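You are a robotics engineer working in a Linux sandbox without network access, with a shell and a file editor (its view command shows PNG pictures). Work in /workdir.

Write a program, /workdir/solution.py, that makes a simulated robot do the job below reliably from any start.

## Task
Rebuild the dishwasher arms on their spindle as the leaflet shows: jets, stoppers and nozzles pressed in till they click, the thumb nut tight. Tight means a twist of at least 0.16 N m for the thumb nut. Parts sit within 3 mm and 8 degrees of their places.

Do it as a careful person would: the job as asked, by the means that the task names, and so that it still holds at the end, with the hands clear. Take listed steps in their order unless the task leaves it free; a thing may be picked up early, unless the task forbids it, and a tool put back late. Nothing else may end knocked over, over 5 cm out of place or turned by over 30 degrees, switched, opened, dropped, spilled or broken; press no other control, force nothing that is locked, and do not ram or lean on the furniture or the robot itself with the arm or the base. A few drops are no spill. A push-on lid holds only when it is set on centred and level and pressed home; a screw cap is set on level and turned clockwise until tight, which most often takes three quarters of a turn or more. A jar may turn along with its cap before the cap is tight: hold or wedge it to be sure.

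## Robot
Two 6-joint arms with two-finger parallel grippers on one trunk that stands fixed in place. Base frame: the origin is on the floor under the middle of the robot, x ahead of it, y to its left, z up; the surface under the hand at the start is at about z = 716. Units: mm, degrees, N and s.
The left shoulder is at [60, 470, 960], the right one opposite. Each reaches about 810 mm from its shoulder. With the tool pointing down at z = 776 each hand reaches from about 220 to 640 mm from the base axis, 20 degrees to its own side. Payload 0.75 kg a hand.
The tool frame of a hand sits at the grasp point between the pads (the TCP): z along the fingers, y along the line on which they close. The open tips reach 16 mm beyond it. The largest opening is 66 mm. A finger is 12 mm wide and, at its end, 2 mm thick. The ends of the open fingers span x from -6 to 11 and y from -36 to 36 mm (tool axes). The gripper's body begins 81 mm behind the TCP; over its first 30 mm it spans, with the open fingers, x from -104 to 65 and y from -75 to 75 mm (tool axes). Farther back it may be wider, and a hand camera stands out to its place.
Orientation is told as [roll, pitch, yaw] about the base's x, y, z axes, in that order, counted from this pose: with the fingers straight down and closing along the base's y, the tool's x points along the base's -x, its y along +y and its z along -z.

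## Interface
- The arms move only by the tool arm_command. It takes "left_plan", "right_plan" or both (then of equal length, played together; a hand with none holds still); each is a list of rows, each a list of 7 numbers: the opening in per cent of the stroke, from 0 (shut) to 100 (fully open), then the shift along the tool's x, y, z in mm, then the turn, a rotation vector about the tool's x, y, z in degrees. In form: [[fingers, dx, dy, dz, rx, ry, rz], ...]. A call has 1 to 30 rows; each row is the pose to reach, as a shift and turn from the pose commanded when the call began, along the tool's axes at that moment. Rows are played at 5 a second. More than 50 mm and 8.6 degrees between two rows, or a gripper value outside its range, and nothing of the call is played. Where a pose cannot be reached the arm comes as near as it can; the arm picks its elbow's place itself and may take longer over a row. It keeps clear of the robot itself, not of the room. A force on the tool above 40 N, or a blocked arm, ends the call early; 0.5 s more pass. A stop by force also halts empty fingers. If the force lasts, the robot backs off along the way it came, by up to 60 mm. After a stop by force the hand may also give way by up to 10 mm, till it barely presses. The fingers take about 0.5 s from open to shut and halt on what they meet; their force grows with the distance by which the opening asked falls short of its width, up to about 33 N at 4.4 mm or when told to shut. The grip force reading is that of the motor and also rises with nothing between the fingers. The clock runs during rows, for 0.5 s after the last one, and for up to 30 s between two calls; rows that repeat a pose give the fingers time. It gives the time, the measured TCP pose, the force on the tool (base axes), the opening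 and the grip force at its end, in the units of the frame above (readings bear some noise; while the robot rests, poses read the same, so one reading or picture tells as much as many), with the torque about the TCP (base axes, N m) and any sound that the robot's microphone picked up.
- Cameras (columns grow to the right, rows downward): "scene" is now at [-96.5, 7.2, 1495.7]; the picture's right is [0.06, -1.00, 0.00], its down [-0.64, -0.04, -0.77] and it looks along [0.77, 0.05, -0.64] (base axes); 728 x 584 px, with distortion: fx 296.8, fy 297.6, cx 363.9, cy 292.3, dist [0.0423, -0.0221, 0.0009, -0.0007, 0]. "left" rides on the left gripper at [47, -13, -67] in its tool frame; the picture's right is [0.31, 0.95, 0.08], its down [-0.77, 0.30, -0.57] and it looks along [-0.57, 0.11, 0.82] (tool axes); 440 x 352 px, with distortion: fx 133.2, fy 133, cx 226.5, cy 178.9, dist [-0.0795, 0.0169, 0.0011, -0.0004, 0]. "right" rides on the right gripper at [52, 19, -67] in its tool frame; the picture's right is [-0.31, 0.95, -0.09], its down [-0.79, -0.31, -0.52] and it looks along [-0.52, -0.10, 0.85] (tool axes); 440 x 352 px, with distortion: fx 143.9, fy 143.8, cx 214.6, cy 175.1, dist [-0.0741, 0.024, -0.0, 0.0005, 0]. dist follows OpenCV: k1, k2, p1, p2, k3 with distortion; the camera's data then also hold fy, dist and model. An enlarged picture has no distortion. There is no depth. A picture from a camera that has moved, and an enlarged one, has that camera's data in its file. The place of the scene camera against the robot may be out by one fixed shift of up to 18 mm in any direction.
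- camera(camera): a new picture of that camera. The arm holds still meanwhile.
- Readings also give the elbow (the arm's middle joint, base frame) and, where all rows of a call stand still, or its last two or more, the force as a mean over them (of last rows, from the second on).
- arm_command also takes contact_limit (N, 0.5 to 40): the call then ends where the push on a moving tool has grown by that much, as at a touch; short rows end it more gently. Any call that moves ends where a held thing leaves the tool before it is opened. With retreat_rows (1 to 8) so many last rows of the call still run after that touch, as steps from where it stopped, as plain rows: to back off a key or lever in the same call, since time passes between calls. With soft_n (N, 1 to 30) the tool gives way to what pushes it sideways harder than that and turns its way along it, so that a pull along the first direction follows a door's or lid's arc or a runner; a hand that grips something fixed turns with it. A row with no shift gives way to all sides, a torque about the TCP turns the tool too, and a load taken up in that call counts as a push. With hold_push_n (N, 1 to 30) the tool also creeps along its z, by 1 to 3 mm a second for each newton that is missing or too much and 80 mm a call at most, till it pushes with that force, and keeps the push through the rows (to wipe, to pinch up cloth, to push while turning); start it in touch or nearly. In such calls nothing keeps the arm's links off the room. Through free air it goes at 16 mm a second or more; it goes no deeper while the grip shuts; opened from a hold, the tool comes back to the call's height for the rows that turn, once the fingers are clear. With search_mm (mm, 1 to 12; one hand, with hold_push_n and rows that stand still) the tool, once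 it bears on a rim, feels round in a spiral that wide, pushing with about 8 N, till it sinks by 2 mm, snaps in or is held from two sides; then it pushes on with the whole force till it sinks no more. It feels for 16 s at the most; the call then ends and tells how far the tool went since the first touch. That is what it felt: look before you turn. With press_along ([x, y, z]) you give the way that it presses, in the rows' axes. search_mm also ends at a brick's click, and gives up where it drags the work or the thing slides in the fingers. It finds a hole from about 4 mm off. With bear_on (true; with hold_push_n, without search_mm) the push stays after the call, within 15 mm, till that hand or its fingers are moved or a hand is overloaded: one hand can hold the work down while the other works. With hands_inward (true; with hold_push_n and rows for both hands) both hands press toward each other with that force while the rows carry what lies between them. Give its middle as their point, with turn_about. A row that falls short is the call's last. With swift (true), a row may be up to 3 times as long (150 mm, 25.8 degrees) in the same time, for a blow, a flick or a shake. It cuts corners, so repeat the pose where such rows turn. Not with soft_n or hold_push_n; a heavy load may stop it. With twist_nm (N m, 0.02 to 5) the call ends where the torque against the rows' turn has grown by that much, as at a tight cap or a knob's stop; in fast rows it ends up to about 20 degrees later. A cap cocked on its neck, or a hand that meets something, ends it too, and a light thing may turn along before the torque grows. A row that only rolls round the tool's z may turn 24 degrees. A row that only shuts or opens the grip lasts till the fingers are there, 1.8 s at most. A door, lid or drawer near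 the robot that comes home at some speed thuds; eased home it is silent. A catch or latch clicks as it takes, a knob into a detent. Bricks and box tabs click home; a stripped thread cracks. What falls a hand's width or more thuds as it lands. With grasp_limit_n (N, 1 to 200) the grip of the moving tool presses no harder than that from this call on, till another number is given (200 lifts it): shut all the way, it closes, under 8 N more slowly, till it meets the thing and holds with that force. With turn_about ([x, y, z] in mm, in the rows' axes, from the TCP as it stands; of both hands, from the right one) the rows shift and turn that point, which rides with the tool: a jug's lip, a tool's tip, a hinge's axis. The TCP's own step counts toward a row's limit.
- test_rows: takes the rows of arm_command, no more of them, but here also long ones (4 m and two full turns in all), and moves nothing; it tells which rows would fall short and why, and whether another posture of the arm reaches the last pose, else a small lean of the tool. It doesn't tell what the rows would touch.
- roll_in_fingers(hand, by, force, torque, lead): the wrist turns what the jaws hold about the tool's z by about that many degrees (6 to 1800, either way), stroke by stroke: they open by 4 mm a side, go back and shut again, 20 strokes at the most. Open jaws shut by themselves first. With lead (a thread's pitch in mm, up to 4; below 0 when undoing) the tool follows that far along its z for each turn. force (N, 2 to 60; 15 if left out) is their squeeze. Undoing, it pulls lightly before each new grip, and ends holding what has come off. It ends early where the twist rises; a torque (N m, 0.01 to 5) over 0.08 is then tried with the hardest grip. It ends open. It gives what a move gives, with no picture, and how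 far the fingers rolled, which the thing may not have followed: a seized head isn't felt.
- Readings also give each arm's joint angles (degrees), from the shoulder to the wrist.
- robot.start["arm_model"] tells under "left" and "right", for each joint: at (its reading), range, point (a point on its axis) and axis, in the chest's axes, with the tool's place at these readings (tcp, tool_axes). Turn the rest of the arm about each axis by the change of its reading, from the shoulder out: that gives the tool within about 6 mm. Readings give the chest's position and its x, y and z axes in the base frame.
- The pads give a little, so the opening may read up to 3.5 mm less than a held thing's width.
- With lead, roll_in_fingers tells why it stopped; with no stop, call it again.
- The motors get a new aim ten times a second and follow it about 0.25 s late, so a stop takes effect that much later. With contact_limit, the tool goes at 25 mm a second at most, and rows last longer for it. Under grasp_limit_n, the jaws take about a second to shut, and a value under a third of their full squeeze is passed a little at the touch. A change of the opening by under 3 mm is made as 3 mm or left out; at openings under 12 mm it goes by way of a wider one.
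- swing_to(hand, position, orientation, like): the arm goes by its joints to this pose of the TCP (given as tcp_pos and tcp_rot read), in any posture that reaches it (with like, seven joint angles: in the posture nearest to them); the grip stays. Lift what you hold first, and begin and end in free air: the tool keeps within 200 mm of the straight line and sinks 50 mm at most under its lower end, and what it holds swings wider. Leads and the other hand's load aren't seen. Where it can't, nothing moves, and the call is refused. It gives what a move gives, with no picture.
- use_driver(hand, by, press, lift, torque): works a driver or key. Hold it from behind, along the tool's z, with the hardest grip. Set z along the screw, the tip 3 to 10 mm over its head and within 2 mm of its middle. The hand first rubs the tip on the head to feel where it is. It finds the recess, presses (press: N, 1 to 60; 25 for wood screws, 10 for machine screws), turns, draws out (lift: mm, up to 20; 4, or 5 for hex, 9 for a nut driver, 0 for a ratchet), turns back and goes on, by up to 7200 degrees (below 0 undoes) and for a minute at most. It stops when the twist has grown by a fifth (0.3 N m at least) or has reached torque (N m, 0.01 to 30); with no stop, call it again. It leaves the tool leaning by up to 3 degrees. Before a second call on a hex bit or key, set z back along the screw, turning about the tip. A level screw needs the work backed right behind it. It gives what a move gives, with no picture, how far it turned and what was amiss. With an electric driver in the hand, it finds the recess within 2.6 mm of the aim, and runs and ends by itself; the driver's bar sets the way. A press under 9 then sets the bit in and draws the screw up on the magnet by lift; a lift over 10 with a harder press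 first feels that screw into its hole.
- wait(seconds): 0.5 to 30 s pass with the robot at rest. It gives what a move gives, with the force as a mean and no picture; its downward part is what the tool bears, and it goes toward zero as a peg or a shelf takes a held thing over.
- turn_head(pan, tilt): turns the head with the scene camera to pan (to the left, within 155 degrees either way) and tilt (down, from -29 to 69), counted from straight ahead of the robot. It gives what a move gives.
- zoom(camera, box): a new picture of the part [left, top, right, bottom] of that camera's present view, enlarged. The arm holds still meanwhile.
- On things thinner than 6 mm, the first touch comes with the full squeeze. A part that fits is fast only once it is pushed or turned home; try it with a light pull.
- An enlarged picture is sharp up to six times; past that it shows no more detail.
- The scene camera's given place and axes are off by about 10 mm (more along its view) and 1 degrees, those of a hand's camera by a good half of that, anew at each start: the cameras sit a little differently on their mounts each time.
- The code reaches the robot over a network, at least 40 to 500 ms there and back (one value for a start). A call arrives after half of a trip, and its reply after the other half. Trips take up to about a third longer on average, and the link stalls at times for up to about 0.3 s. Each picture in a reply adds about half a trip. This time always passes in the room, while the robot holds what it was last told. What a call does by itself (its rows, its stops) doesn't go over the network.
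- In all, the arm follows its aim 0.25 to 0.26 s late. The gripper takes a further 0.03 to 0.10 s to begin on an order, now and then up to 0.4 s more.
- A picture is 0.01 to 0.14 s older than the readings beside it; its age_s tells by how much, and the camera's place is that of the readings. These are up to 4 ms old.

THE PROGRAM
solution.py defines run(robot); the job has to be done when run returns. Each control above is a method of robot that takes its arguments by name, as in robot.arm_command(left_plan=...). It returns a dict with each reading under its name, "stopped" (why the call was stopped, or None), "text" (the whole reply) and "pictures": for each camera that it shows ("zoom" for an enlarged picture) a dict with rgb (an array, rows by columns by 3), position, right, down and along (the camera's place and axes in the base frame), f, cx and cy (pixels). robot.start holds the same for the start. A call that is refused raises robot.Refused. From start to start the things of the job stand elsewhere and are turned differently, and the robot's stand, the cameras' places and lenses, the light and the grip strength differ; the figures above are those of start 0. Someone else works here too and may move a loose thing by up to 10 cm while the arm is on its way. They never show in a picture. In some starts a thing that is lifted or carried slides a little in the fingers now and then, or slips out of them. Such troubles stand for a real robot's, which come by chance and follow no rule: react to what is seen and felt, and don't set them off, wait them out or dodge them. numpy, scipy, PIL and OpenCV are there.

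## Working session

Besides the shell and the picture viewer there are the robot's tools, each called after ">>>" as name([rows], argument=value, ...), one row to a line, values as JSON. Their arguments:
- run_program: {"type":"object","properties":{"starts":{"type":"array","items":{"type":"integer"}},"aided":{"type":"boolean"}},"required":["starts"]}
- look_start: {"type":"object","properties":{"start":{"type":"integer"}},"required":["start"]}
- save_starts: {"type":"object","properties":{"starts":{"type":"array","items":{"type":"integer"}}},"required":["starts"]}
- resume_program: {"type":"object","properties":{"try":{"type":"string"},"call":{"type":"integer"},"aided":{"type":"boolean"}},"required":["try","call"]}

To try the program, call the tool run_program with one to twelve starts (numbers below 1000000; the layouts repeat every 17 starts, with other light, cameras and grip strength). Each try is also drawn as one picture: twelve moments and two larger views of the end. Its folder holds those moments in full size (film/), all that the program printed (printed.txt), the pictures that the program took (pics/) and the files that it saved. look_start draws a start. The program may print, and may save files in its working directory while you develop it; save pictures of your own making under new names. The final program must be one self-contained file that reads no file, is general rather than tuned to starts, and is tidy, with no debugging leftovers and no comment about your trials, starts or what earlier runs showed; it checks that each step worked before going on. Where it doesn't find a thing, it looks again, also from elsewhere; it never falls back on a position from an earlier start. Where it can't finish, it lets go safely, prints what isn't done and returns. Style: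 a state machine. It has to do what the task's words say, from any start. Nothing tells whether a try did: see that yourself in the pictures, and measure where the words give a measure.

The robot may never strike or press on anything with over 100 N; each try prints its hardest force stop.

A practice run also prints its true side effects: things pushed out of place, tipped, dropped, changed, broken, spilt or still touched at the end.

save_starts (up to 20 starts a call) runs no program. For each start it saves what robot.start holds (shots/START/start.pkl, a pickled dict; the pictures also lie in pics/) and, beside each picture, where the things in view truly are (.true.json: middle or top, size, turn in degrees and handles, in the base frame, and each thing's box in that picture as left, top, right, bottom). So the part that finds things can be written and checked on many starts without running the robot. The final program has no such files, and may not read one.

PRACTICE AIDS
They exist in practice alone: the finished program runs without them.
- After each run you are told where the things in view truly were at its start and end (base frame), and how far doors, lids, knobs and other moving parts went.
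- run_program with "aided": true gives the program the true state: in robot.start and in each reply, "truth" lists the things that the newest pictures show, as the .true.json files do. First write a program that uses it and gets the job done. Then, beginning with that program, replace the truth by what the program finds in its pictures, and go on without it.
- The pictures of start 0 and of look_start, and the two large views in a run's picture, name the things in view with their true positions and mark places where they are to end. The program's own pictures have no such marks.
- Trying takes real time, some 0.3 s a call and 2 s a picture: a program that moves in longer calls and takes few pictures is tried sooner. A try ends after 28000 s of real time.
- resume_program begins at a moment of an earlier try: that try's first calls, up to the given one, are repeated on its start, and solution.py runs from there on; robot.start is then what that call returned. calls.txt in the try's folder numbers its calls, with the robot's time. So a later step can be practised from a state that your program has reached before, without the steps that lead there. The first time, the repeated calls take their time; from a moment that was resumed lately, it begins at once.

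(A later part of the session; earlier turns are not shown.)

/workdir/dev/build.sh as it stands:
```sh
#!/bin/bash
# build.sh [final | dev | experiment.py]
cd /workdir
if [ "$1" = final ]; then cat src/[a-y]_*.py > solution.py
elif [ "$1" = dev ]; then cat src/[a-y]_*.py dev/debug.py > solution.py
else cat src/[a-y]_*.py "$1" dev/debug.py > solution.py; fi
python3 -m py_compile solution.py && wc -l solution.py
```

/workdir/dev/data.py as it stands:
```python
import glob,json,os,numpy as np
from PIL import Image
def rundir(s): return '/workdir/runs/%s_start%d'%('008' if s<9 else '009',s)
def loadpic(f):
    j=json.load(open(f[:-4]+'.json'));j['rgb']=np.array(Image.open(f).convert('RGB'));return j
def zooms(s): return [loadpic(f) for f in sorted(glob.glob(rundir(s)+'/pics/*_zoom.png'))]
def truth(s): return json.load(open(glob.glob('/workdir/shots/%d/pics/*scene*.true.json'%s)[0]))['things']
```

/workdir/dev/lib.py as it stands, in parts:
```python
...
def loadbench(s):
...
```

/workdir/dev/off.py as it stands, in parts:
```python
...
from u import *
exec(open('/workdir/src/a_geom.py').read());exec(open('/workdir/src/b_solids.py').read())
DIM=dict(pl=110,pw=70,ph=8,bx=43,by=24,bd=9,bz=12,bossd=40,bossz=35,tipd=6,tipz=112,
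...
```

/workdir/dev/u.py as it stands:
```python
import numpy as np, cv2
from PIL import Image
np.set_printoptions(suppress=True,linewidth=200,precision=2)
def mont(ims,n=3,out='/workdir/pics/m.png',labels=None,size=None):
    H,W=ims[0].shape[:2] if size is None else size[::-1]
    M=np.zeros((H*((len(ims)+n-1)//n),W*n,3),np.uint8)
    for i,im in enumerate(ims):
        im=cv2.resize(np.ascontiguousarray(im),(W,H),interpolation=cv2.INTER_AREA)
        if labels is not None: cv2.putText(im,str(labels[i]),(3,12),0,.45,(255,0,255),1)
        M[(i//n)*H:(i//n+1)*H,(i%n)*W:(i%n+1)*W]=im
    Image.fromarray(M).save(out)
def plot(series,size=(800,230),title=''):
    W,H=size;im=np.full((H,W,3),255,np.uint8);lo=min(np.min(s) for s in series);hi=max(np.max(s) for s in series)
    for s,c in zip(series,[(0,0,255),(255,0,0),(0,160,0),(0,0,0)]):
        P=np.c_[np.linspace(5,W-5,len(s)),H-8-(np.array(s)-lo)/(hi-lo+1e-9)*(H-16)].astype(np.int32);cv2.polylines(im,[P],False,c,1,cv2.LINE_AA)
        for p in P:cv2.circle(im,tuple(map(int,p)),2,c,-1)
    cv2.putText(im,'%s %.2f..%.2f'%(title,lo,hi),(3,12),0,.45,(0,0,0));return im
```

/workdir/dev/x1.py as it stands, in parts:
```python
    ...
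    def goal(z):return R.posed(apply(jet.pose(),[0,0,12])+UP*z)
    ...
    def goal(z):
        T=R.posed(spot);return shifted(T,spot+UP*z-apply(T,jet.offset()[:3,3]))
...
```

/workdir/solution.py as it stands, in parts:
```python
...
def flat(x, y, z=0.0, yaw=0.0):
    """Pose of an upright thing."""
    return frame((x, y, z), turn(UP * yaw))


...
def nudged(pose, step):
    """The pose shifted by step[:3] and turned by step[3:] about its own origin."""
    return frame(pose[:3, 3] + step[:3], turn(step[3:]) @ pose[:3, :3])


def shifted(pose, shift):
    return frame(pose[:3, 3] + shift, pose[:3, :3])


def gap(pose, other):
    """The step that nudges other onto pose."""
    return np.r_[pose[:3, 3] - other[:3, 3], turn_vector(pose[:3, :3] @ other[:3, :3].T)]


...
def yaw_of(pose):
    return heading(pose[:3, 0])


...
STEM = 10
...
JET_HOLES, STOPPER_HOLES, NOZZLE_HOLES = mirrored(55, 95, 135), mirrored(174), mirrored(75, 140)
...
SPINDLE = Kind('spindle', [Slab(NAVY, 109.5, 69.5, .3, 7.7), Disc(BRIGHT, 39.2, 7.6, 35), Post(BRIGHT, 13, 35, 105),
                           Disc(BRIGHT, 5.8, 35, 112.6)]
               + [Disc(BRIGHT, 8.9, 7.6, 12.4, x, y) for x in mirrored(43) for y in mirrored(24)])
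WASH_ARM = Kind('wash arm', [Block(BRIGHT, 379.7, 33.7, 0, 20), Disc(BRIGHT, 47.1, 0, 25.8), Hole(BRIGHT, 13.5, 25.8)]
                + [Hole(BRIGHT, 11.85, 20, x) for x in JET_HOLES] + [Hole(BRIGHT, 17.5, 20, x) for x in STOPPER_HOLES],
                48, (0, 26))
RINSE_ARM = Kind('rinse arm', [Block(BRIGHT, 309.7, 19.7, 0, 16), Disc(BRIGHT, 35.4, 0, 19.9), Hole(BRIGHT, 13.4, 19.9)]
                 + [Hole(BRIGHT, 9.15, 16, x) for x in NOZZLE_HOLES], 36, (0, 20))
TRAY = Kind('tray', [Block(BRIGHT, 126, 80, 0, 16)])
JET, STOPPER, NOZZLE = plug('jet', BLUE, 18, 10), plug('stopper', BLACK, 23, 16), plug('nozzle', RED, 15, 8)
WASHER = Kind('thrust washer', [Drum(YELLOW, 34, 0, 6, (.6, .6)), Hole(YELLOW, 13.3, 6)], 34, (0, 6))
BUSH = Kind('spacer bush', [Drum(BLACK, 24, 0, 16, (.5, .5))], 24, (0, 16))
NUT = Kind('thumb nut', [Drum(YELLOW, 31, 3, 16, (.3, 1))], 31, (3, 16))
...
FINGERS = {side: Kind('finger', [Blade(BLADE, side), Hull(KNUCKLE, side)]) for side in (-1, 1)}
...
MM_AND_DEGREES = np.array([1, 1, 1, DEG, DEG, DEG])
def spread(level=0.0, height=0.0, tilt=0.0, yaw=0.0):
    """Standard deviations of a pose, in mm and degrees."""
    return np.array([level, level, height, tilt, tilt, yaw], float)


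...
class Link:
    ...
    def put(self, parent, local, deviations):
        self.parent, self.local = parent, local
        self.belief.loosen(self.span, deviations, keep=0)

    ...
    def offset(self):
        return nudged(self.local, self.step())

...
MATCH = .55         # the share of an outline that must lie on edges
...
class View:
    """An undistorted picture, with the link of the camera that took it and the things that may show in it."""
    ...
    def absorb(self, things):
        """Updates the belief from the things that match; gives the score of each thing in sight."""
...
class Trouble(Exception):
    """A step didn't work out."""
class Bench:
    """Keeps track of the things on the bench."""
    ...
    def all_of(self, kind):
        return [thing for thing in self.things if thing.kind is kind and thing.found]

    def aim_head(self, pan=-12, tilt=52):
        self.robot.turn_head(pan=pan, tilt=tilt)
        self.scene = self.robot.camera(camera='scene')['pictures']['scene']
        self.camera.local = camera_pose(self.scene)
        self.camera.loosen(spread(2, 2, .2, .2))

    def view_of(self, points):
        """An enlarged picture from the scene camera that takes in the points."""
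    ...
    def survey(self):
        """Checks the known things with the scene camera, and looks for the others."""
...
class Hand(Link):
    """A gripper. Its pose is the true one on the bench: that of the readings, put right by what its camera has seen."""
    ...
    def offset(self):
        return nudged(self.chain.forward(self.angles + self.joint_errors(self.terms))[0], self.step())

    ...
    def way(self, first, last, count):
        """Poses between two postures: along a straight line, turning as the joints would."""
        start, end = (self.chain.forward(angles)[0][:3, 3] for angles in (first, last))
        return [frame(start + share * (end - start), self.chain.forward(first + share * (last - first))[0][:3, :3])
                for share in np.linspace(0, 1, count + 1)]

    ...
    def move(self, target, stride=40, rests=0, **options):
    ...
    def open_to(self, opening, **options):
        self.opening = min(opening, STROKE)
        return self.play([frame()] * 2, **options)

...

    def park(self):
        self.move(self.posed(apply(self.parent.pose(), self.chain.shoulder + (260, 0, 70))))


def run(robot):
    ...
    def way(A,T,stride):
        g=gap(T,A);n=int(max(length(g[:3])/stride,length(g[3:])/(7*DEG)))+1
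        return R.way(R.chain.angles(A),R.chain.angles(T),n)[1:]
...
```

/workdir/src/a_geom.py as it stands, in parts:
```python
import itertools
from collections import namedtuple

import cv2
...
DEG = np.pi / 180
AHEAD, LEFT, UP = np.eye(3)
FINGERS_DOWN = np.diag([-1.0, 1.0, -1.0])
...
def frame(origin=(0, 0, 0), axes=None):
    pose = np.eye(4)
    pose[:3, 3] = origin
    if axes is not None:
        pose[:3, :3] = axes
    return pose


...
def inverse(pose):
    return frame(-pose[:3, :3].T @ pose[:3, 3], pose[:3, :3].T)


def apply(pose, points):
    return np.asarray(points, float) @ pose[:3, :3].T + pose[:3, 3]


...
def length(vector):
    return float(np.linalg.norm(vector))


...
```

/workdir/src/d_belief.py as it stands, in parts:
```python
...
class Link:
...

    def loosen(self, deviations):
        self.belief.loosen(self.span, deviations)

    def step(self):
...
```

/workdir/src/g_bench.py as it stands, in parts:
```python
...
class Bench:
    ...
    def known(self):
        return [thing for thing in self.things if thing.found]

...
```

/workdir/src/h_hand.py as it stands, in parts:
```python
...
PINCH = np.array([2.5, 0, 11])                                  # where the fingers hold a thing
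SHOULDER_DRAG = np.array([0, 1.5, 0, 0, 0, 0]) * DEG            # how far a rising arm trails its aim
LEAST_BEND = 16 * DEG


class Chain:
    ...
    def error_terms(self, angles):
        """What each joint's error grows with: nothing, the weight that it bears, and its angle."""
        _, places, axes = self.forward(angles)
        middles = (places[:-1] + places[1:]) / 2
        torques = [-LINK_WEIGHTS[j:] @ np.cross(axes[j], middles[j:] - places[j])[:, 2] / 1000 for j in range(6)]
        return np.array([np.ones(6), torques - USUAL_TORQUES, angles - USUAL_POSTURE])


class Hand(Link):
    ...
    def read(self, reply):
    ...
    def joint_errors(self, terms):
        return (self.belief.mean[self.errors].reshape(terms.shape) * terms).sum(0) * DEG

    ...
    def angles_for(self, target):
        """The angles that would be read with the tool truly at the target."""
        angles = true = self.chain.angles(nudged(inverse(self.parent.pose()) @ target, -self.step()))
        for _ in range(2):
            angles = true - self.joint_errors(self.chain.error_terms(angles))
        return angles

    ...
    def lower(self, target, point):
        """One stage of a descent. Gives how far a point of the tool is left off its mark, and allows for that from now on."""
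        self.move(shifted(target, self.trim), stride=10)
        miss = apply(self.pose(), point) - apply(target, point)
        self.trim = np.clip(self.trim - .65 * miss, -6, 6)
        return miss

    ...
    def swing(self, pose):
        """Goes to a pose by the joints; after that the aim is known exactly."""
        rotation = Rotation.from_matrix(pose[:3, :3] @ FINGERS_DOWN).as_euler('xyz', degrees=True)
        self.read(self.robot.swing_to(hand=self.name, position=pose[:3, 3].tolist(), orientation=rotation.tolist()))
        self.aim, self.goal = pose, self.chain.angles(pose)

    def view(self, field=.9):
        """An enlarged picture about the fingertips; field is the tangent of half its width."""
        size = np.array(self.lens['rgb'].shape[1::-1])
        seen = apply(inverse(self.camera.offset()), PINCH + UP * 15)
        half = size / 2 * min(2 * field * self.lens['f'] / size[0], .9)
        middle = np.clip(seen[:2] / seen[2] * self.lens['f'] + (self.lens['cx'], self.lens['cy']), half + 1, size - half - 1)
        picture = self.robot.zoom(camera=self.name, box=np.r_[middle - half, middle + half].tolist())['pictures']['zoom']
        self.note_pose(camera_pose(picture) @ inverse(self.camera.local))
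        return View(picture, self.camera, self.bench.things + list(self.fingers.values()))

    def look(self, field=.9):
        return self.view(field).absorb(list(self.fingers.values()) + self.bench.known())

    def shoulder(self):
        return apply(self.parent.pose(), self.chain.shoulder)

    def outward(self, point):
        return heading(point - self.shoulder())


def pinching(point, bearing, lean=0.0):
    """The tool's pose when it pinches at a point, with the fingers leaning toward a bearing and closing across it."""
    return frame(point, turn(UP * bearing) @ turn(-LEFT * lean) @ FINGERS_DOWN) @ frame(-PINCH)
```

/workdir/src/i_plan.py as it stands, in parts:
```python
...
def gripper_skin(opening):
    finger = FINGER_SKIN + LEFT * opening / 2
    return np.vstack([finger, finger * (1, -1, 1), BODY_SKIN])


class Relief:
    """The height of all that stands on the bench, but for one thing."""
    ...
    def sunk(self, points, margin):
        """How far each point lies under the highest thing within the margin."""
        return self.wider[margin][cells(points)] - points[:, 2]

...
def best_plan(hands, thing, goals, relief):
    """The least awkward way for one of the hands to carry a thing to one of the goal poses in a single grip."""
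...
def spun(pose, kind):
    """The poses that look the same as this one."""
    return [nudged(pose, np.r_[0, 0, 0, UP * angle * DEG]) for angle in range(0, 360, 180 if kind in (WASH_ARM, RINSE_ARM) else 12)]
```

View /workdir/pics/m.png

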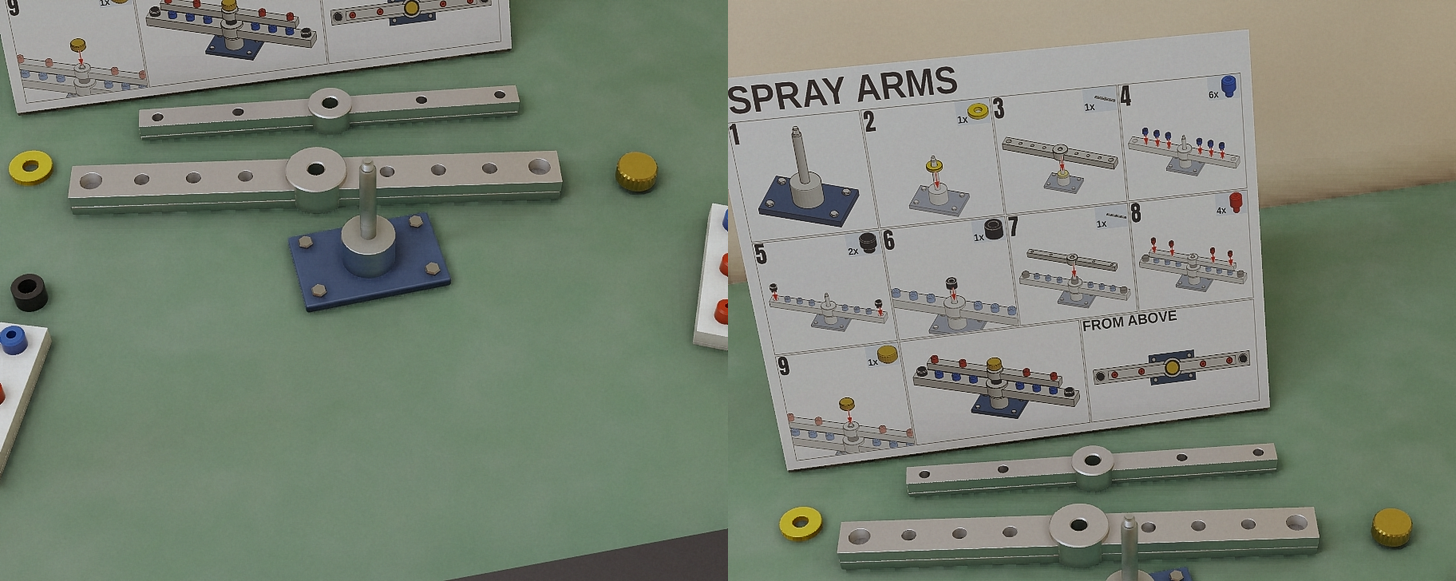

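```bash
cd /workdir && python3 - <<'EOF'
import re
def sub(f,a,b,n=1):
    s=open(f).read();assert a in s,(f,a);open(f,'w').write(s.replace(a,b,n))
sub('src/d_belief.py','''    def loosen(self, deviations):
        self.belief.loosen(self.span, deviations)
''','''    def hang_on(self, parent):
        """Lets the frame ride on another parent, from where it is now."""
        pose, motion = self.pose(), self.motion()
        self.parent, self.local = parent, inverse(parent.pose()) @ pose if parent else pose
        self.belief.mean[self.span] = 0
        riding, change = self.motion(), np.eye(len(self.belief.mean))
        change[self.span] += np.linalg.solve(riding[:, self.span], motion - riding)
        self.belief.cov = change @ self.belief.cov @ change.T

    def loosen(self, deviations):
        self.belief.loosen(self.span, deviations)
''')
sub('src/a_geom.py','from collections import namedtuple\n','from collections import Counter, namedtuple\nfrom enum import Enum\n')
sub('src/h_hand.py','''    def view(self, field=.9):''','''    def park(self):
        self.swing(frame(self.chain.shoulder + PARKED, FINGERS_DOWN))

    def view(self, field=.9):''')
sub('src/h_hand.py','LEAST_BEND = 16 * DEG\n','LEAST_BEND = 16 * DEG\nPARKED = np.array([260, 0, 70])                                 # from the shoulder\n')
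EOF
cat > dev/ed.py <<'EOF'
def sub(f,a,b,n=1):
    import glob
    f=glob.glob('/workdir/src/%s_*.py'%f)[0] if len(f)==1 else f
    s=open(f).read();assert a in s,(f,a);open(f,'w').write(s.replace(a,b,n))
EOF
cat > dev/t10.py <<'EOF'
from lib import *
for s in range(17):
    b,L,R=loadbench(s);p=b.spindle.pose()[:3,3]
    print(s,apply(inverse(b.base.pose()),p).round(),'%.0f'%length((p-R.shoulder())[:2]),[int(R.angles_for(pinching(p+UP*z,R.outward(p)))[2]/DEG) for z in(110,130,160)])
print(R.chain.upper,R.chain.fore,R.chain.hand,R.chain.shoulder)
EOF
cd dev && python3 t10.py
```

```text
0 [ 497. -121.  716.] 559 [41, 39, 36]
1 [468. -95. 720.] 554 [43, 41, 38]
2 [ 465. -179.  720.] 499 [66, 64, 62]
3 [408. -97. 718.] 510 [62, 61, 58]
4 [ 481. -140.  716.] 535 [52, 51, 48]
5 [ 466. -156.  722.] 513 [61, 59, 57]
6 [ 460. -159.  716.] 507 [63, 62, 59]
7 [ 467. -169.  719.] 507 [63, 62, 59]
8 [ 474. -127.  726.] 538 [50, 49, 46]
9 [ 406. -186.  717.] 448 [82, 81, 78]
10 [ 458. -156.  715.] 506 [63, 62, 60]
11 [ 447. -196.  716.] 475 [74, 73, 70]
12 [ 467. -153.  721.] 516 [59, 58, 55]
13 [ 483. -161.  727.] 523 [56, 55, 52]
14 [ 453. -164.  723.] 498 [66, 64, 62]
15 [ 465. -160.  719.] 511 [62, 60, 58]
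16 [ 475. -103.  726.] 554 [43, 41, 37]
305.828857369608 300.0344980164781 199.81041013921168 [  59.9 -469.9  960. ]
```

```bash
cd /workdir && cat > src/j_moves.py <<'EOF'
# ---------------------------------------------------------------- handling things

HEADROOM = 24
HOVER = 45


def travel(hand, target):
    """Goes to a pose, over all that stands in the way."""
    relief, points, start = Relief(hand.bench, hand.held), gripper_skin(hand.width), hand.pose()
    if hand.held:
        corners = hand.held.kind.corners
        points = np.vstack([points, *apply(hand.held.offset(), np.linspace(corners * (0, 1, 1), corners, 12))])
    path = [nudged(start, gap(target, start) * share) for share in np.linspace(0, 1, 30)]
    height = HEADROOM + max(pose[2, 3] + relief.sunk(apply(pose, points), 14).max() for pose in path)
    hand.move(*[shifted(pose, UP * (height - pose[2, 3])) for pose in (start, target) if pose[2, 3] < height], target)
    hand.trim = np.zeros(3)


def descend(hand, target, point, heights, look_above):
    """Comes down on the pose that target() gives, in stages, and looks between them."""
    for height in heights:
        miss = hand.lower(shifted(target(), UP * height), point)
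        if height >= look_above:
            hand.look()
        log('   stage', height, 'miss', miss, 'after look', apply(hand.pose(), point) - apply(target(), point) - UP * height)
    return miss


def rise(hand, height):
    hand.move(shifted(hand.pose(), UP * height), stride=12, rising=True)


def sight(hand, thing):
    """Makes sure that a thing is where it was, or close by."""
    view = hand.view()
    scores = view.absorb(list(hand.fingers.values()) + hand.bench.known())
    if scores.get(thing, 0) < MATCH:
        raise Trouble(f'the {thing.kind.name} is not where it was')


def pick(hand, thing, grip):
    hold = inverse(thing.pose()) @ grip
    hand.opening = thing.kind.width + SPARE_OPENING
    travel(hand, shifted(grip, UP * (HOVER + 10)))
    (thing.parent or thing).loosen(spread(3, 0, 0, 1.5))
    sight(hand, thing)
    descend(hand, lambda: thing.pose() @ hold, PINCH, (32, 20, 11, 5, 0), 20)
    hand.open_to(0)
    if not -4.5 < hand.width - thing.kind.width < 1.5:
        raise Trouble(f'the fingers missed the {thing.kind.name}')
    (thing.parent or thing).loosen(spread(1, 0, 0, 1))
    hand.look()
    thing.hang_on(hand)
    thing.loosen(spread(.2, .2, .5, .5))
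    log('   held', thing.offset()[:3, 3], thing.offset()[:3, 2])
    hand.held = thing
    rise(hand, 30)


def bring(hand, goal, entry):
    """Carries the held thing to just over the place where it first meets its seat, so high over the goal."""
    thing = hand.held

    def target():
        return goal() @ inverse(thing.offset())

    travel(hand, shifted(target(), UP * (entry + HOVER)))
    hand.look()
    descend(hand, target, thing.offset()[:3, 3], entry + np.array([28, 17, 9, 3]), entry + 3)
    log('   held', thing.offset()[:3, 3], thing.offset()[:3, 2])
    return target


def release(hand, parent, local, deviations):
    thing = hand.held
    hand.move(hand.pose())
    hand.open_to(thing.kind.width + SPARE_OPENING)
    hand.held = None
    thing.put(parent, local, deviations)
    hand.look()
    rise(hand, 30)


EOF
cat > src/k_job.py <<'EOF'
# ---------------------------------------------------------------- the job

Seat = namedtuple('Seat', 'kind holder place')
State = Enum('State', 'PREPARE CHOOSE FETCH PASS_ON THREAD PRESS SCREW FINISH DONE')


class Job:
    def __init__(self, robot):
        self.bench = bench = Bench(robot)
        self.hands = [Hand(bench, 'right'), Hand(bench, 'left')]
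        self.seats = [Seat(WASHER, bench.spindle, (0, 0, 35)),
                      Seat(WASH_ARM, bench.spindle, (0, 0, 41)),
                      *[Seat(JET, bench.wash_arm, (x, 0, 10)) for x in JET_HOLES],
                      *[Seat(STOPPER, bench.wash_arm, (x, 0, 10)) for x in STOPPER_HOLES],
                      Seat(BUSH, bench.spindle, (0, 0, 67)),
                      Seat(RINSE_ARM, bench.spindle, (0, 0, 83)),
                      *[Seat(NOZZLE, bench.rinse_arm, (x, 0, 6)) for x in NOZZLE_HOLES],
                      Seat(NUT, bench.spindle, (0, 0, 103))]
        self.fitted = {}
        self.plan = self.seat = self.active = None
        self.state = State.PREPARE

    def run(self):
        while self.state is not State.DONE:
            self.state = getattr(self, self.state.name.lower())()

    def use(self, hand):
        if self.active not in (None, hand):
            travel(self.active, self.active.parent.pose() @ frame(self.active.chain.shoulder + PARKED, FINGERS_DOWN))
        self.active = hand

    def prepare(self):
        for hand in self.hands:
            hand.park()
        self.bench.aim_head()
        self.bench.survey()
        for hand in self.hands:
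            self.use(hand)
            spot = min((tray.pose()[:3, 3] for tray in self.bench.all_of(TRAY)), key=lambda spot: length(spot - hand.shoulder()))
            for height, lean, swing, hand.opening in ((110, 0, 0, 60), (70, 20, 35, 35), (60, 0, -35, 45)):
                hand.move(pinching(spot + UP * height, hand.outward(spot) + swing * DEG, lean * DEG))
                view = hand.view()
                view.absorb(list(hand.fingers.values()))
                view.absorb(self.bench.known())
        return State.CHOOSE

    def choose(self):
        seats = [seat for seat in self.seats if seat not in self.fitted]
        if not seats:
            return State.FINISH
        kind = seats[0].kind
        things = [thing for thing in self.bench.all_of(kind) if thing not in self.fitted.values()]
        thing = min(things, key=lambda thing: thing.pose()[1, 3])
        self.seat = min((seat for seat in seats if seat.kind is kind), key=lambda seat: apply(seat.holder.pose(), seat.place)[1])
        relief = Relief(self.bench, thing)
        self.plan = best_plan(self.hands, thing, spun(self.seat.holder.pose() @ frame(self.seat.place), kind), relief)
        log('PLAN', kind.name, self.seat.place, self.plan.cost, self.plan.hand and self.plan.hand.name)
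        if self.plan.cost > 6 and kind not in (WASH_ARM, RINSE_ARM) and thing.pose()[1, 3] > 0:
            self.seat = None
            self.plan = best_plan(self.hands, thing, spun(flat(320, -30), kind), relief)
            log('  RELAY', self.plan.cost, self.plan.hand and self.plan.hand.name)
        log('  lean', np.arccos(-self.plan.grip[2, 2].clip(-1, 1)) / DEG)
        return State.FETCH

    def fetch(self):
        self.use(self.plan.hand)
        pick(self.plan.hand, self.plan.thing, self.plan.grip)
        if not self.seat:
            return State.PASS_ON
        return State.SCREW if self.seat.kind is NUT else State.THREAD if self.seat.holder is self.bench.spindle else State.PRESS

    def pass_on(self):
        hand, thing = self.plan.hand, self.plan.thing
        target = bring(hand, lambda: self.plan.goal, 0)
        descend(hand, target, thing.offset()[:3, 3], (0, -3), np.inf)
        release(hand, None, flat(*thing.pose()[:2, 3]), spread(2))
        return State.CHOOSE

    def thread(self):
        hand, thing, seat = self.plan.hand, self.plan.thing, self.seat
        local = flat(*seat.place, yaw_of(inverse(seat.holder.pose()) @ self.plan.goal))
        entry = SPINDLE.height - seat.place[2]
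        target = bring(hand, lambda: seat.holder.pose() @ local, entry)
        for height in [entry - 3, entry - 8, *np.linspace(entry - 13, -2, int(entry / 12) + 1)]:
            miss = descend(hand, target, thing.offset()[:3, 3], [height], np.inf)
            hand.trim[2] = 1.5
            if miss[2] > 6:
                raise Trouble('stuck')
        release(hand, seat.holder, local, spread(.5, .5, .3, 3))
        self.fitted[seat] = thing
        return State.CHOOSE

    def press(self):
        hand, thing, seat = self.plan.hand, self.plan.thing, self.seat
        local = flat(*seat.place, yaw_of(inverse(seat.holder.pose()) @ self.plan.goal))
        seat.holder.loosen(spread(.3, .2, .3, 1))
        target = bring(hand, lambda: seat.holder.pose() @ local, STEM)
        for height in (9, 6, 3, 0, -3, -6, -9, -12):
            trim = hand.trim
            miss = descend(hand, target, thing.offset()[:3, 3], [height], np.inf)
            hand.trim = trim
            if miss[2] > 11:
                break
        self.bench.view_of(apply(seat.holder.pose(), seat.holder.kind.corners))
        seat.holder.loosen(spread(.3, .2, .3, 1))
        release(hand, seat.holder, local, spread(.3, .5, .5))
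        self.fitted[seat] = thing
        return State.CHOOSE

    def screw(self):
        return State.DONE

    def finish(self):
        self.use(None)
        return State.DONE


def run(robot):
    Job(robot).run()
EOF
cat > dev/debug.py <<'EOF'

# ================= development only
import pickle as _pk, traceback as _tb, time as _time, io as _io, base64 as _b64, zlib as _zl
np.set_printoptions(suppress=True,linewidth=200,precision=2)
_LOG=[];_REC=[];_SNAP={};_SPY=[None]
def log(*a):
    _LOG.append('[%d] '%len(_REC)+' '.join(str(x) for x in a))
def _strip(r):
    r=dict(r);r['pictures']={k:{a:b for a,b in v.items() if a!='rgb'} for k,v in (r.get('pictures') or {}).items()};return r
class _Spy:
    def __init__(s,robot): s._r=robot;s.start=robot.start;s.Refused=robot.Refused;_SPY[0]=s
    def __getattr__(s,n):
        def f(**kw):
            try:r=getattr(s._r,n)(**kw)
            except s.Refused as e:
                _REC.append((n,kw,str(e)));log('REFUSED',n,e);raise
            _REC.append((n,kw,_strip(r)))
            if n not in('zoom','camera'):
                h=kw.get('hand') or ('left' if 'left_plan' in kw else 'right');rows=kw.get(h+'_plan')
                extra={k:v for k,v in r.items() if not any(w in k for w in('truth','allow','mean','tcp_','wrist_f','ft_t','gripper_','joint ang','elbow','chest','head pan','text','pictures','stopped','time_s'))}
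                log(n[:4],h[0],len(rows) if rows else '',np.round(rows[-1][:4]).astype(int) if rows else '',{k:np.round(v,2).tolist() for k,v in kw.items() if 'plan' not in k and k!='hand'} or '','->',r.get(h+'_tcp_pos'),'F',np.round(r.get(h+'_wrist_force')).astype(int),'w',r.get(h+'_gripper_width'),r.get('stopped') or '',extra or '')
            return r
        return f
_absorb=View.absorb
def _abs(self,things,*a,**k):
    before=self.camera.pose();sc=_absorb(self,things,*a,**k)
    if sc:log('   see',' '.join('%s:%d'%(t.kind.name.split()[0][:4],100*v) for t,v in sc.items()),'cam',(gap(self.camera.pose(),before)/MM_AND_DEGREES).round(1))
    if '_HOOK' in globals():_HOOK(self,sc)
    return sc
View.absorb=_abs
def _dump(job):
    names={id(v):k for k,v in globals().items() if isinstance(v,Kind) or (isinstance(v,type) and k in('Job','Bench','Hand','Link','Thing','Belief','Chain','Seat','Plan','State','Worker'))}
    names.update({id(v):'FINGERS[%d]'%k for k,v in FINGERS.items()});names[id(_SPY[0])]='_SPY[0]'
    class P(_pk.Pickler):
        def persistent_id(s,o):
            if isinstance(o,np.ndarray) and o.dtype==np.uint8 and o.ndim==3:return 'np.zeros(%r,np.uint8)'%(o.shape,)
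            return names.get(id(o))
    f=_io.BytesIO();P(f).dump(job);return _zl.compress(f.getvalue())
def _load(data):
    class U(_pk.Unpickler):
        def persistent_load(s,k):return eval(k,globals())
    return U(_io.BytesIO(_zl.decompress(data))).load()
def _wrap(name):
    g=getattr(Job,name)
    def f(self):
        log('STATE',name,_REC and not isinstance(_REC[-1][2],str) and _REC[-1][2].get('time_s'))
        if '_HOOK' not in globals():_SNAP[len(_REC)]=_SNAP.get(len(_REC)) or _dump(self)
        return g(self)
    setattr(Job,name,f)
for _s in State:
    if hasattr(Job,_s.name.lower()):_wrap(_s.name.lower())
def _trouble(self,*a):
    Exception.__init__(self,*a);log('TROUBLE',*a)
Trouble.__init__=_trouble
_run=run
def run(robot):
    try:
        spy=_Spy(robot)
        if '_RESUME' in globals():
            job=_load(_b64.b64decode(_RESUME));globals().get('_experiment',Job.run)(job)
        else:_run(spy)
    except Exception:
        log(_tb.format_exc());print(_tb.format_exc()[-700:])
    if '_HOOK' not in globals():
        open('log.txt','w').write('\n'.join(_LOG)+'\n');_pk.dump((robot.start,_REC),open('rec.pkl','wb'));_pk.dump(_SNAP,open('snap.pkl','wb'))
EOF
cat > dev/resume.sh <<'EOF'
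#!/bin/bash
# resume.sh RUNDIR N [experiment.py]: dev build that goes on from snapshot N
cd /workdir; dev/build.sh ${3:-dev}
python3 -c "
import pickle,base64
print('_RESUME=%r'%base64.b64encode(pickle.load(open('runs/$1/snap.pkl','rb'))[$2]))" >> solution.py
ls -la solution.py
EOF
chmod +x dev/resume.sh; dev/build.sh dev
```

```text
1308 solution.py
```

>>> run_program(starts=[0,2], aided=true)

```text
start 0: the program ran to its end; ended at 87 s after 77 calls; force stops 1, the hardest at 40 N; side effects: arm washer is still touched; picture: runs/012_start0/film.png
truly, at the start (base frame, mm): thrust washer middle [644.0, 125.0, 719.0], turned -57.0 degrees; wash arm middle [578.0, -95.0, 729.0], turned -99.0 degrees; spacer bush middle [511.0, 129.0, 724.0], turned -75.0 degrees; rinse arm middle [655.0, -119.0, 726.0], turned -96.0 degrees; wash jet middle [449.0, -437.0, 733.0], turned -52.0 degrees; wash jet middle [468.0, -397.0, 733.0], turned 75.0 degrees; wash jet middle [409.0, -418.0, 733.0], turned 62.0 degrees; wash jet middle [432.0, 196.0, 733.0], turned -122.0 degrees; wash jet middle [459.0, 139.0, 733.0], turned -38.0 degrees; wash jet middle [474.0, 181.0, 733.0], turned -157.0 degrees; clean-out stopper middle [375.0, 170.0, 733.0], turned 126.0 degrees; clean-out stopper middle [389.0, 211.0, 733.0], turned -65.0 degrees; rinse nozzle middle [368.0, -398.0, 733.0], turned 20.0 degrees; rinse nozzle middle [387.0, -359.0, 733.0], turned -50.0 degrees; rinse nozzle middle [417.0, 155.0, 733.0], turned -90.0 degrees; rinse nozzle middle [427.0, -378.0, 733.0], turned -61.0 degrees
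truly, at the end (base frame, mm): thrust washer middle [481.0, -134.0, 822.0], turned -139.0 degrees; wash arm middle [578.0, -95.0, 729.0], turned -99.0 degrees; spacer bush middle [511.0, 129.0, 724.0], turned -75.0 degrees; rinse arm middle [655.0, -119.0, 726.0], turned -96.0 degrees; wash jet middle [449.0, -437.0, 733.0], turned -52.0 degrees; wash jet middle [468.0, -397.0, 733.0], turned 75.0 degrees; wash jet middle [409.0, -418.0, 733.0], turned 62.0 degrees; wash jet middle [432.0, 196.0, 733.0], turned -122.0 degrees; wash jet middle [459.0, 139.0, 733.0], turned -38.0 degrees; wash jet middle [474.0, 181.0, 733.0], turned -157.0 degrees; clean-out stopper middle [375.0, 170.0, 733.0], turned 126.0 degrees; clean-out stopper middle [389.0, 211.0, 733.0], turned -65.0 degrees; rinse nozzle middle [368.0, -398.0, 733.0], turned 20.0 degrees; rinse nozzle middle [387.0, -359.0, 733.0], turned -50.0 degrees; rinse nozzle middle [417.0, 155.0, 733.0], turned -90.0 degrees; rinse nozzle middle [427.0, -378.0, 733.0], turned -61.0 degrees
901, in lower
    self.move(shifted(target, self.trim), stride=10)
    ~~~~~~~~~^^^^^^^^^^^^^^^^^^^^^^^^^^^^^^^^^^^^^^^
  File "solution.py", line 897, in move
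    return self.play([self.chain.forward(angles - rising * SHOULDER_DRAG)[0] for angles in postures], **options)
           ~~~~~~~~~^^^^^^^^^^^^^^^^^^^^^^^^^^^^^^^^^^^^^^^^^^^^^^^^^^^^^^^^^^^^^^^^^^^^^^^^^^^^^^^^^^^^^^^^^^^^
  File "solution.py", line 887, in play
    raise Trouble(f'the {self.name} arm stopped: {reply["stopped"]}')
<run_path>.Trouble: the right arm stopped: stopped in row 1 (right hand): the force on the tool passed its limit at 40 N (the readings are from after the stop); the commanded pose is now the measured one

start 2: the program ran to its end; ended at 47 s after 26 calls; force stops 0; side effects: none; picture: runs/012_start2/film.png
truly, at the start (base frame, mm): thrust washer middle [486.0, 51.0, 723.0], turned -82.0 degrees; wash arm middle [608.0, -208.0, 733.0], turned -92.0 degrees; spacer bush middle [647.0, 81.0, 728.0], turned -67.0 degrees; rinse arm middle [545.0, -173.0, 730.0], turned -96.0 degrees; wash jet middle [344.0, 121.0, 737.0], turned 115.0 degrees; wash jet middle [361.0, 81.0, 737.0], turned -139.0 degrees; wash jet middle [386.0, 139.0, 737.0], turned -62.0 degrees; wash jet middle [403.0, 98.0, 737.0], turned 23.0 degrees; wash jet middle [427.0, 156.0, 737.0], turned 4.0 degrees; wash jet middle [363.0, -438.0, 737.0], turned -83.0 degrees; clean-out stopper middle [393.0, -404.0, 737.0], turned -67.0 degrees; clean-out stopper middle [426.0, -433.0, 737.0], turned -170.0 degrees; rinse nozzle middle [444.0, 115.0, 737.0], turned -142.0 degrees; rinse nozzle middle [367.0, -501.0, 737.0], turned -173.0 degrees; rinse nozzle middle [334.0, -472.0, 737.0], turned 155.0 degrees; rinse nozzle middle [396.0, -467.0, 737.0], turned 88.0 degrees
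truly, at the end (base frame, mm): thrust washer middle [440.0, 9.0, 723.0], turned -84.0 degrees; wash arm middle [608.0, -208.0, 733.0], turned -92.0 degrees; spacer bush middle [647.0, 81.0, 728.0], turned -67.0 degrees; rinse arm middle [545.0, -173.0, 730.0], turned -96.0 degrees; wash jet middle [344.0, 121.0, 737.0], turned 115.0 degrees; wash jet middle [361.0, 81.0, 737.0], turned -139.0 degrees; wash jet middle [386.0, 139.0, 737.0], turned -62.0 degrees; wash jet middle [403.0, 98.0, 737.0], turned 23.0 degrees; wash jet middle [427.0, 156.0, 737.0], turned 4.0 degrees; wash jet middle [363.0, -438.0, 737.0], turned -83.0 degrees; clean-out stopper middle [393.0, -404.0, 737.0], turned -67.0 degrees; clean-out stopper middle [426.0, -433.0, 737.0], turned -170.0 degrees; rinse nozzle middle [444.0, 115.0, 737.0], turned -142.0 degrees; rinse nozzle middle [367.0, -501.0, 737.0], turned -173.0 degrees; rinse nozzle middle [334.0, -472.0, 737.0], turned 155.0 degrees; rinse nozzle middle [396.0, -467.0, 737.0], turned 88.0 degrees
le "solution.py", line 1243, in run
    Job(robot).run()
    ~~~~~~~~~~~~~~^^
  File "solution.py", line 1149, in run
    self.state = getattr(self, self.state.name.lower())()
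                 ~~~~~~~~~~~~~~~~~~~~~~~~~~~~~~~~~~~~~~^^
  File "solution.py", line 1291, in f
    return g(self)
  File "solution.py", line 1191, in fetch
    pick(self.plan.hand, self.plan.thing, self.plan.grip)
    ~~~~^^^^^^^^^^^^^^^^^^^^^^^^^^^^^^^^^^^^^^^^^^^^^^^^^
  File "solution.py", line 1087, in pick
    sight(hand, thing)
    ~~~~~^^^^^^^^^^^^^
  File "solution.py", line 1079, in sight
    raise Trouble(f'the {thing.kind.name} is not where it was')
<run_path>.Trouble: the thrust washer is not where it was
```

```bash
cd /workdir && sed -n '/STATE choose/,$p' runs/012_start0/log.txt | grep -v '^ \|^Trace' | cut -c1-190 | head -130
```

```text
[23] STATE choose None
[23] PLAN thrust washer (0, 0, 35) 13.653952322313554 left
[23]   RELAY 8.150608774127992 left
[23]   lean 29.99999999999999
[23] STATE fetch None
[24] arm_ l 9 [ 68 -98 198  -1]  -> [633.9, 125.2, 775.3] F [-24  14   5] w 45.0  
[25]    see fing:97 fing:100 wash:100 thru:96 cam [-0.3  0.   0.3  0.3  0.3 -0.2]
[26] arm_ l 3 [68 10 -1 20]  -> [636.7, 124.6, 754.7] F [-15  10   6] w 45.0  
[27]    see fing:100 fing:100 wash:100 thru:95 cam [ 1.   0.4  0.4 -0.1  0.1  0.1]
[27]    stage 32 miss [-6.33  1.44 -9.17] after look [-5.26  1.64 -8.68]
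[28] arm_ l 1 [68  0  0  7]  -> [639.0, 123.4, 747.0] F [-28  16   6] w 45.0  
[29]    see fing:97 fing:100 wash:100 thru:96 cam [-0.3  0.4 -0.1 -0.1  0.  -0.2]
[29]    stage 20 miss [-2.89  0.41 -4.43] after look [-3.21  0.55 -4.56]
[30] arm_ l 1 [68  2  1  9]  -> [641.4, 123.1, 738.6] F [-28  16   6] w 45.0  
[30]    stage 11 miss [-0.93  0.27 -3.85] after look [-0.93  0.27 -3.85]
[31] arm_ l 1 [68  3  0  5]  -> [641.4, 123.4, 732.2] F [-26  16   8] w 45.0  
[31]    stage 5 miss [-0.99  0.57 -4.26] after look [-0.99  0.57 -4.26]
[32] arm_ l 1 [68  2 -1  4]  -> [642.1, 123.0, 731.2] F [-24  14   9] w 45.0  
[32]    stage 0 miss [-0.25  0.2  -0.23] after look [-0.25  0.2  -0.23]
[33] arm_ l 2 [0 0 0 0]  -> [643.8, 122.4, 731.4] F [-4  2  6] w 32.5  
[34]    see fing:93 fing:94 wash:100 thru:90 cam [ 0.5  0.3 -0.3 -0.1  0.1  0. ]
[34]    held [ 6.2  -0.02 17.47] [-0.49 -0.01 -0.87]
[35] arm_ l 3 [  0 -20   2 -36]  -> [638.4, 126.1, 740.3] F [ 29 -16 -12] w 32.5  
[35] STATE pass_on 46.3
[36] arm_ l 15 [   0  178 -299 -112]  -> [307.1, -7.9, 750.2] F [ 10 -12  -8] w 32.5  
[37]    see fing:100 fing:97 thru:100 cam [-0.  -0.   0.1  0.   0.  -0. ]
[38] arm_ l 2 [ 0  8  0 15]  -> [308.0, -11.9, 750.7] F [-4  6  5] w 32.5  
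[39]    see fing:97 fing:97 thru:98 cam [-0. -0.  0.  0. -0.  0.]
[39]    stage 28 miss [-1.53  4.51 -7.58] after look [-1.57  4.74 -7.46]
[40] arm_ l 1 [0 1 2 6]  -> [307.9, -13.1, 745.0] F [-10  14   7] w 32.5  
[41]    see fing:100 fing:97 thru:98 cam [-0.  0.  0.  0. -0.  0.]
[41]    stage 17 miss [-1.62  3.36 -2.31] after look [-1.2   3.22 -2.35]
[42] arm_ l 1 [0 2 2 7]  -> [308.8, -14.8, 738.2] F [-8 15  7] w 32.5  
[43]    see fing:97 fing:94 thru:99 cam [ 0.  0.  0.  0. -0. -0.]
[43]    stage 9 miss [-0.5   1.68 -1.14] after look [-0.39  1.69 -1.16]
[44] arm_ l 1 [0 2 1 6]  -> [309.4, -16.5, 732.6] F [-9 14  7] w 32.5  
[45]    see fing:97 fing:95 thru:98 cam [-0.  0.  0. -0.  0. -0.]
[45]    stage 3 miss [ 0.19 -0.03 -0.77] after look [ 0.34  0.19 -0.53]
[45]    held [ 6.13 -0.05 17.6 ] [-0.47 -0.   -0.88]
[46] arm_ l 1 [0 1 0 3]  -> [309.7, -17.4, 732.5] F [-9 14  9] w 32.5  
[46]    stage 0 miss [ 0.57 -0.98  2.14] after look [ 0.57 -0.98  2.14]
[47] arm_ l 1 [ 0  2 -1  4]  -> [309.9, -18.9, 732.2] F [-9 14 12] w 32.7  
[47]    stage -3 miss [ 0.9  -2.52  4.87] after look [ 0.9  -2.52  4.87]
[48] arm_ l 1 [ 0  2 -2 -1]  -> [309.9, -19.1, 732.2] F [-2  3  7] w 32.7  
[49] arm_ l 2 [68  0  0  0]  -> [308.1, -18.4, 732.3] F [-2  4 12] w 43.4  
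[50]    see fing:97 fing:96 thru:96 cam [-0.3  0.2 -1.2  0.6 -0.5 -0.1]
[51] arm_ l 3 [ 68 -21   3 -39]  -> [306.8, -14.8, 747.6] F [ 11 -15 -10] w 44.7  
[51] STATE choose 59.5
[51] PLAN thrust washer (0, 0, 35) 0.5064553422173492 right
[51]   lean 4.999999999999992
[51] STATE fetch 59.5
[52] arm_ l 20 [  68  252 -211 -381]  -> [311.5, 426.6, 992.3] F [ 3 -1 -9] w 44.7  
[53] arm_ l 2 [ 68  11  45 -26]  -> [314.2, 471.1, 1018.0] F [  2   0 -10] w 44.7  
[54] arm_ r 17 [ 68  -2 469 210]  -> [309.6, -29.8, 778.5] F [-10 -18   2] w 45.0  
[55]    see fing:99 fing:100 spin:98 thru:100 cam [-5.1 -8.1  0.7 -0.7  0.1 -0.5]
[56] arm_ r 3 [ 68 -12   5  23]  -> [314.4, -20.2, 754.4] F [-10 -17   6] w 45.0  
[57]    see fing:100 fing:100 thru:94 cam [ 0.5  0.6 -1.1 -0.2  0.1  0. ]
[57]    stage 32 miss [-3.65 -6.03 -5.88] after look [-3.36 -5.31 -7.57]
[58] arm_ r 1 [68 -3  2  7]  -> [315.9, -16.8, 746.5] F [-10 -17   4] w 45.0  
[59]    see fing:100 fing:100 thru:88 cam [ 0.1 -0.6 -0.9  0.1  0.1 -0. ]
[59]    stage 20 miss [-1.65 -1.74 -3.06] after look [-1.71 -1.95 -3.76]
[60] arm_ r 1 [68 -2  1  6]  -> [316.7, -15.1, 741.0] F [-10 -18   6] w 45.0  
[60]    stage 11 miss [-0.99 -0.45 -0.73] after look [-0.99 -0.45 -0.73]
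[61] arm_ r 1 [68 -1  0  6]  -> [317.2, -14.6, 735.6] F [-10 -18   6] w 45.0  
[61]    stage 5 miss [-0.54  0.08 -0.24] after look [-0.54  0.08 -0.24]
[62] arm_ r 1 [68  0  0  5]  -> [317.4, -13.7, 732.3] F [ -8 -13   7] w 44.9  
[62]    stage 0 miss [-0.33  1.02  1.38] after look [-0.33  1.02  1.38]
[63] arm_ r 2 [0 0 0 0]  -> [318.2, -12.8, 732.3] F [ -8 -13   7] w 31.9  
[64]    see fing:87 fing:96 thru:80 cam [ 0.3 -0.1 -0.  -0.1  0.1  0. ]
[64]    held [ 3.37 -0.53 18.75] [ 0.11 -0.01 -0.99]
[65] arm_ r 3 [  0   2   0 -38]  -> [316.7, -15.6, 749.2] F [12 21 -9] w 31.9  
[65] STATE thread 77.1
[66] arm_ r 11 [   0  -95 -189 -112]  -> [494.8, -114.1, 885.6] F [-25 -22  -4] w 31.9  
[67]    see fing:97 fing:100 spin:98 wash:98 rins:98 thru:94 thum:96 cam [-0.5  1.7  0.7  0.4 -1.   0.3]
[68] arm_ r 2 [ 0 -4  0 20]  -> [498.9, -115.4, 869.1] F [-11  -9   2] w 31.9  
[69]    see fing:100 fing:93 spin:97 wash:99 rins:99 thru:92 thum:74 cam [ 0.9 -0.1  1.  -0.1 -0.2 -0. ]
[69]    stage 105.6 miss [-6.22 -2.81 -4.52] after look [-5.11 -2.94 -3.83]
[70] arm_ r 2 [ 0  8 -1  9]  -> [493.6, -119.3, 860.6] F [6 6 5] w 31.9  
[71]    see fing:96 fing:100 spin:97 wash:99 rins:98 thru:89 thum:85 cam [ 0.5 -0.2 -0.2  0.1  0.2  0. ]
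[71]    stage 94.6 miss [-10.59  -7.4   -0.39] after look [-10.18  -7.69  -0.75]
[72] arm_ r 2 [ 0 13 -1  5]  -> [482.7, -128.5, 857.4] F [2 0 3] w 31.9  
[73]    see fing:100 fing:100 spin:96 wash:98 rins:98 thru:95 thum:100 cam [ 0.3 -0.4  0.3  0.1  0.   0.1]
[73]    stage 86.6 miss [-22.06 -17.66   4.89] after look [-21.75 -17.88   4.81]
[74] arm_ r 2 [ 0 -6  2  9]  -> [484.5, -128.3, 846.7] F [9 6 5] w 31.9  
[75]    see fing:99 fing:100 spin:98 wash:98 rins:99 thru:95 thum:96 cam [-0.1  0.   0.4 -0.1  0.1 -0. ]
[75]    stage 80.6 miss [-20.02 -17.44   0.16] after look [-20.21 -17.54   0.21]
[75]    held [ 4.26 -0.02 17.68] [ 0.12 -0.01 -0.99]
[76] arm_ r 2 [  0 -12   3   6]  -> [489.5, -125.1, 839.4] F [-1 -3 10] w 31.9  
[76]    stage 74.6 miss [-15.15 -13.85  -1.19] after look [-15.15 -13.85  -1.19]
[77] arm_ r 1 [ 0 -3  1  3]  -> [490.3, -125.6, 833.7] F [24 20  6] w 31.9 stopped in row 1 (right hand): the force on the tool passed its limit at 40 N (the readings are from after the stop
[77] TROUBLE the right arm stopped: stopped in row 1 (right hand): the force on the tool passed its limit at 40 N (the readings are from after the stop); the commanded pose is now the measur
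[77] Traceback (most recent call last):
<run_path>.Trouble: the right arm stopped: stopped in row 1 (right hand): the force on the tool passed its limit at 40 N (the readings are from after the stop); the commanded pose is now the
```

```bash
cd /workdir/dev && cat > /tmp/pre.py <<'EOF'
_m=Hand.move
def _mv(s,*t,**k):
    q=s.angles_for(t[-1]);log('GOAL',t[-1][:3,3],q/DEG,'err',s.joint_errors(s.chain.error_terms(q))/DEG,'trim',s.trim)
    return _m(s,*t,**k)
Hand.move=_mv
EOF
time PRE=/tmp/pre.py python3 replay.py 012_start0 64 67 75; grep GOAL /tmp/replay.txt | tail -8
```

```text
[61] GOAL [331.05 -25.88  23.46] [ 61.   -23.84  53.21  -1.9   63.95  30.76] err [-0.74 -0.71  0.24  3.96  1.58 -0.12] trim [4.44 5.29 6.  ]
[64] GOAL [327.44 -28.99  48.28] [ 61.19 -26.53  53.51  -1.79  67.5   30.95] err [-0.77 -0.79  0.29  3.98  1.62 -0.19] trim [4.65 4.62 5.11]
[65] GOAL [ 515.61 -122.2   175.88] [ 40.35 -19.05  12.81  -3.97 100.55  12.12] err [-0.79 -0.67  0.48  4.04  1.82  0.02] trim [4.65 4.62 5.11]
[67] GOAL [ 516.43 -122.28  157.99] [ 39.89 -17.91  14.39  -3.3   99.33  12.17] err [-0.52 -0.41 -0.14  4.15  1.37  0.17] trim [0. 0. 0.]
[69] GOAL [ 520.33 -120.5   149.63] [ 39.79 -14.29   8.99  -3.05 101.47  12.19] err [-0.82 -0.45 -0.18  4.31  1.43 -0.13] trim [4.04 1.83 2.94]
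[71] GOAL [ 522.38 -116.32  141.77] [ 40.01  -9.25   0.15  -3.09 105.29  12.48] err [-0.85 -0.4  -0.15  4.36  1.44 -0.21] trim [6.   6.   3.19]
[73] GOAL [ 522.37 -116.3   132.63] [ 40.11  -9.11   1.65  -3.31 103.68  12.56] err [-0.89 -0.41 -0.18  4.39  1.48 -0.27] trim [6.   6.   0.01]
[75] GOAL [ 522.39 -116.31  126.53] [ 40.13 -11.1    6.96  -3.43 100.28  12.47] err [-0.92 -0.44 -0.11  4.41  1.44 -0.31] trim [ 6.    6.   -0.09]
real	0m14.530s
user	0m14.236s
sys	0m0.272s
```

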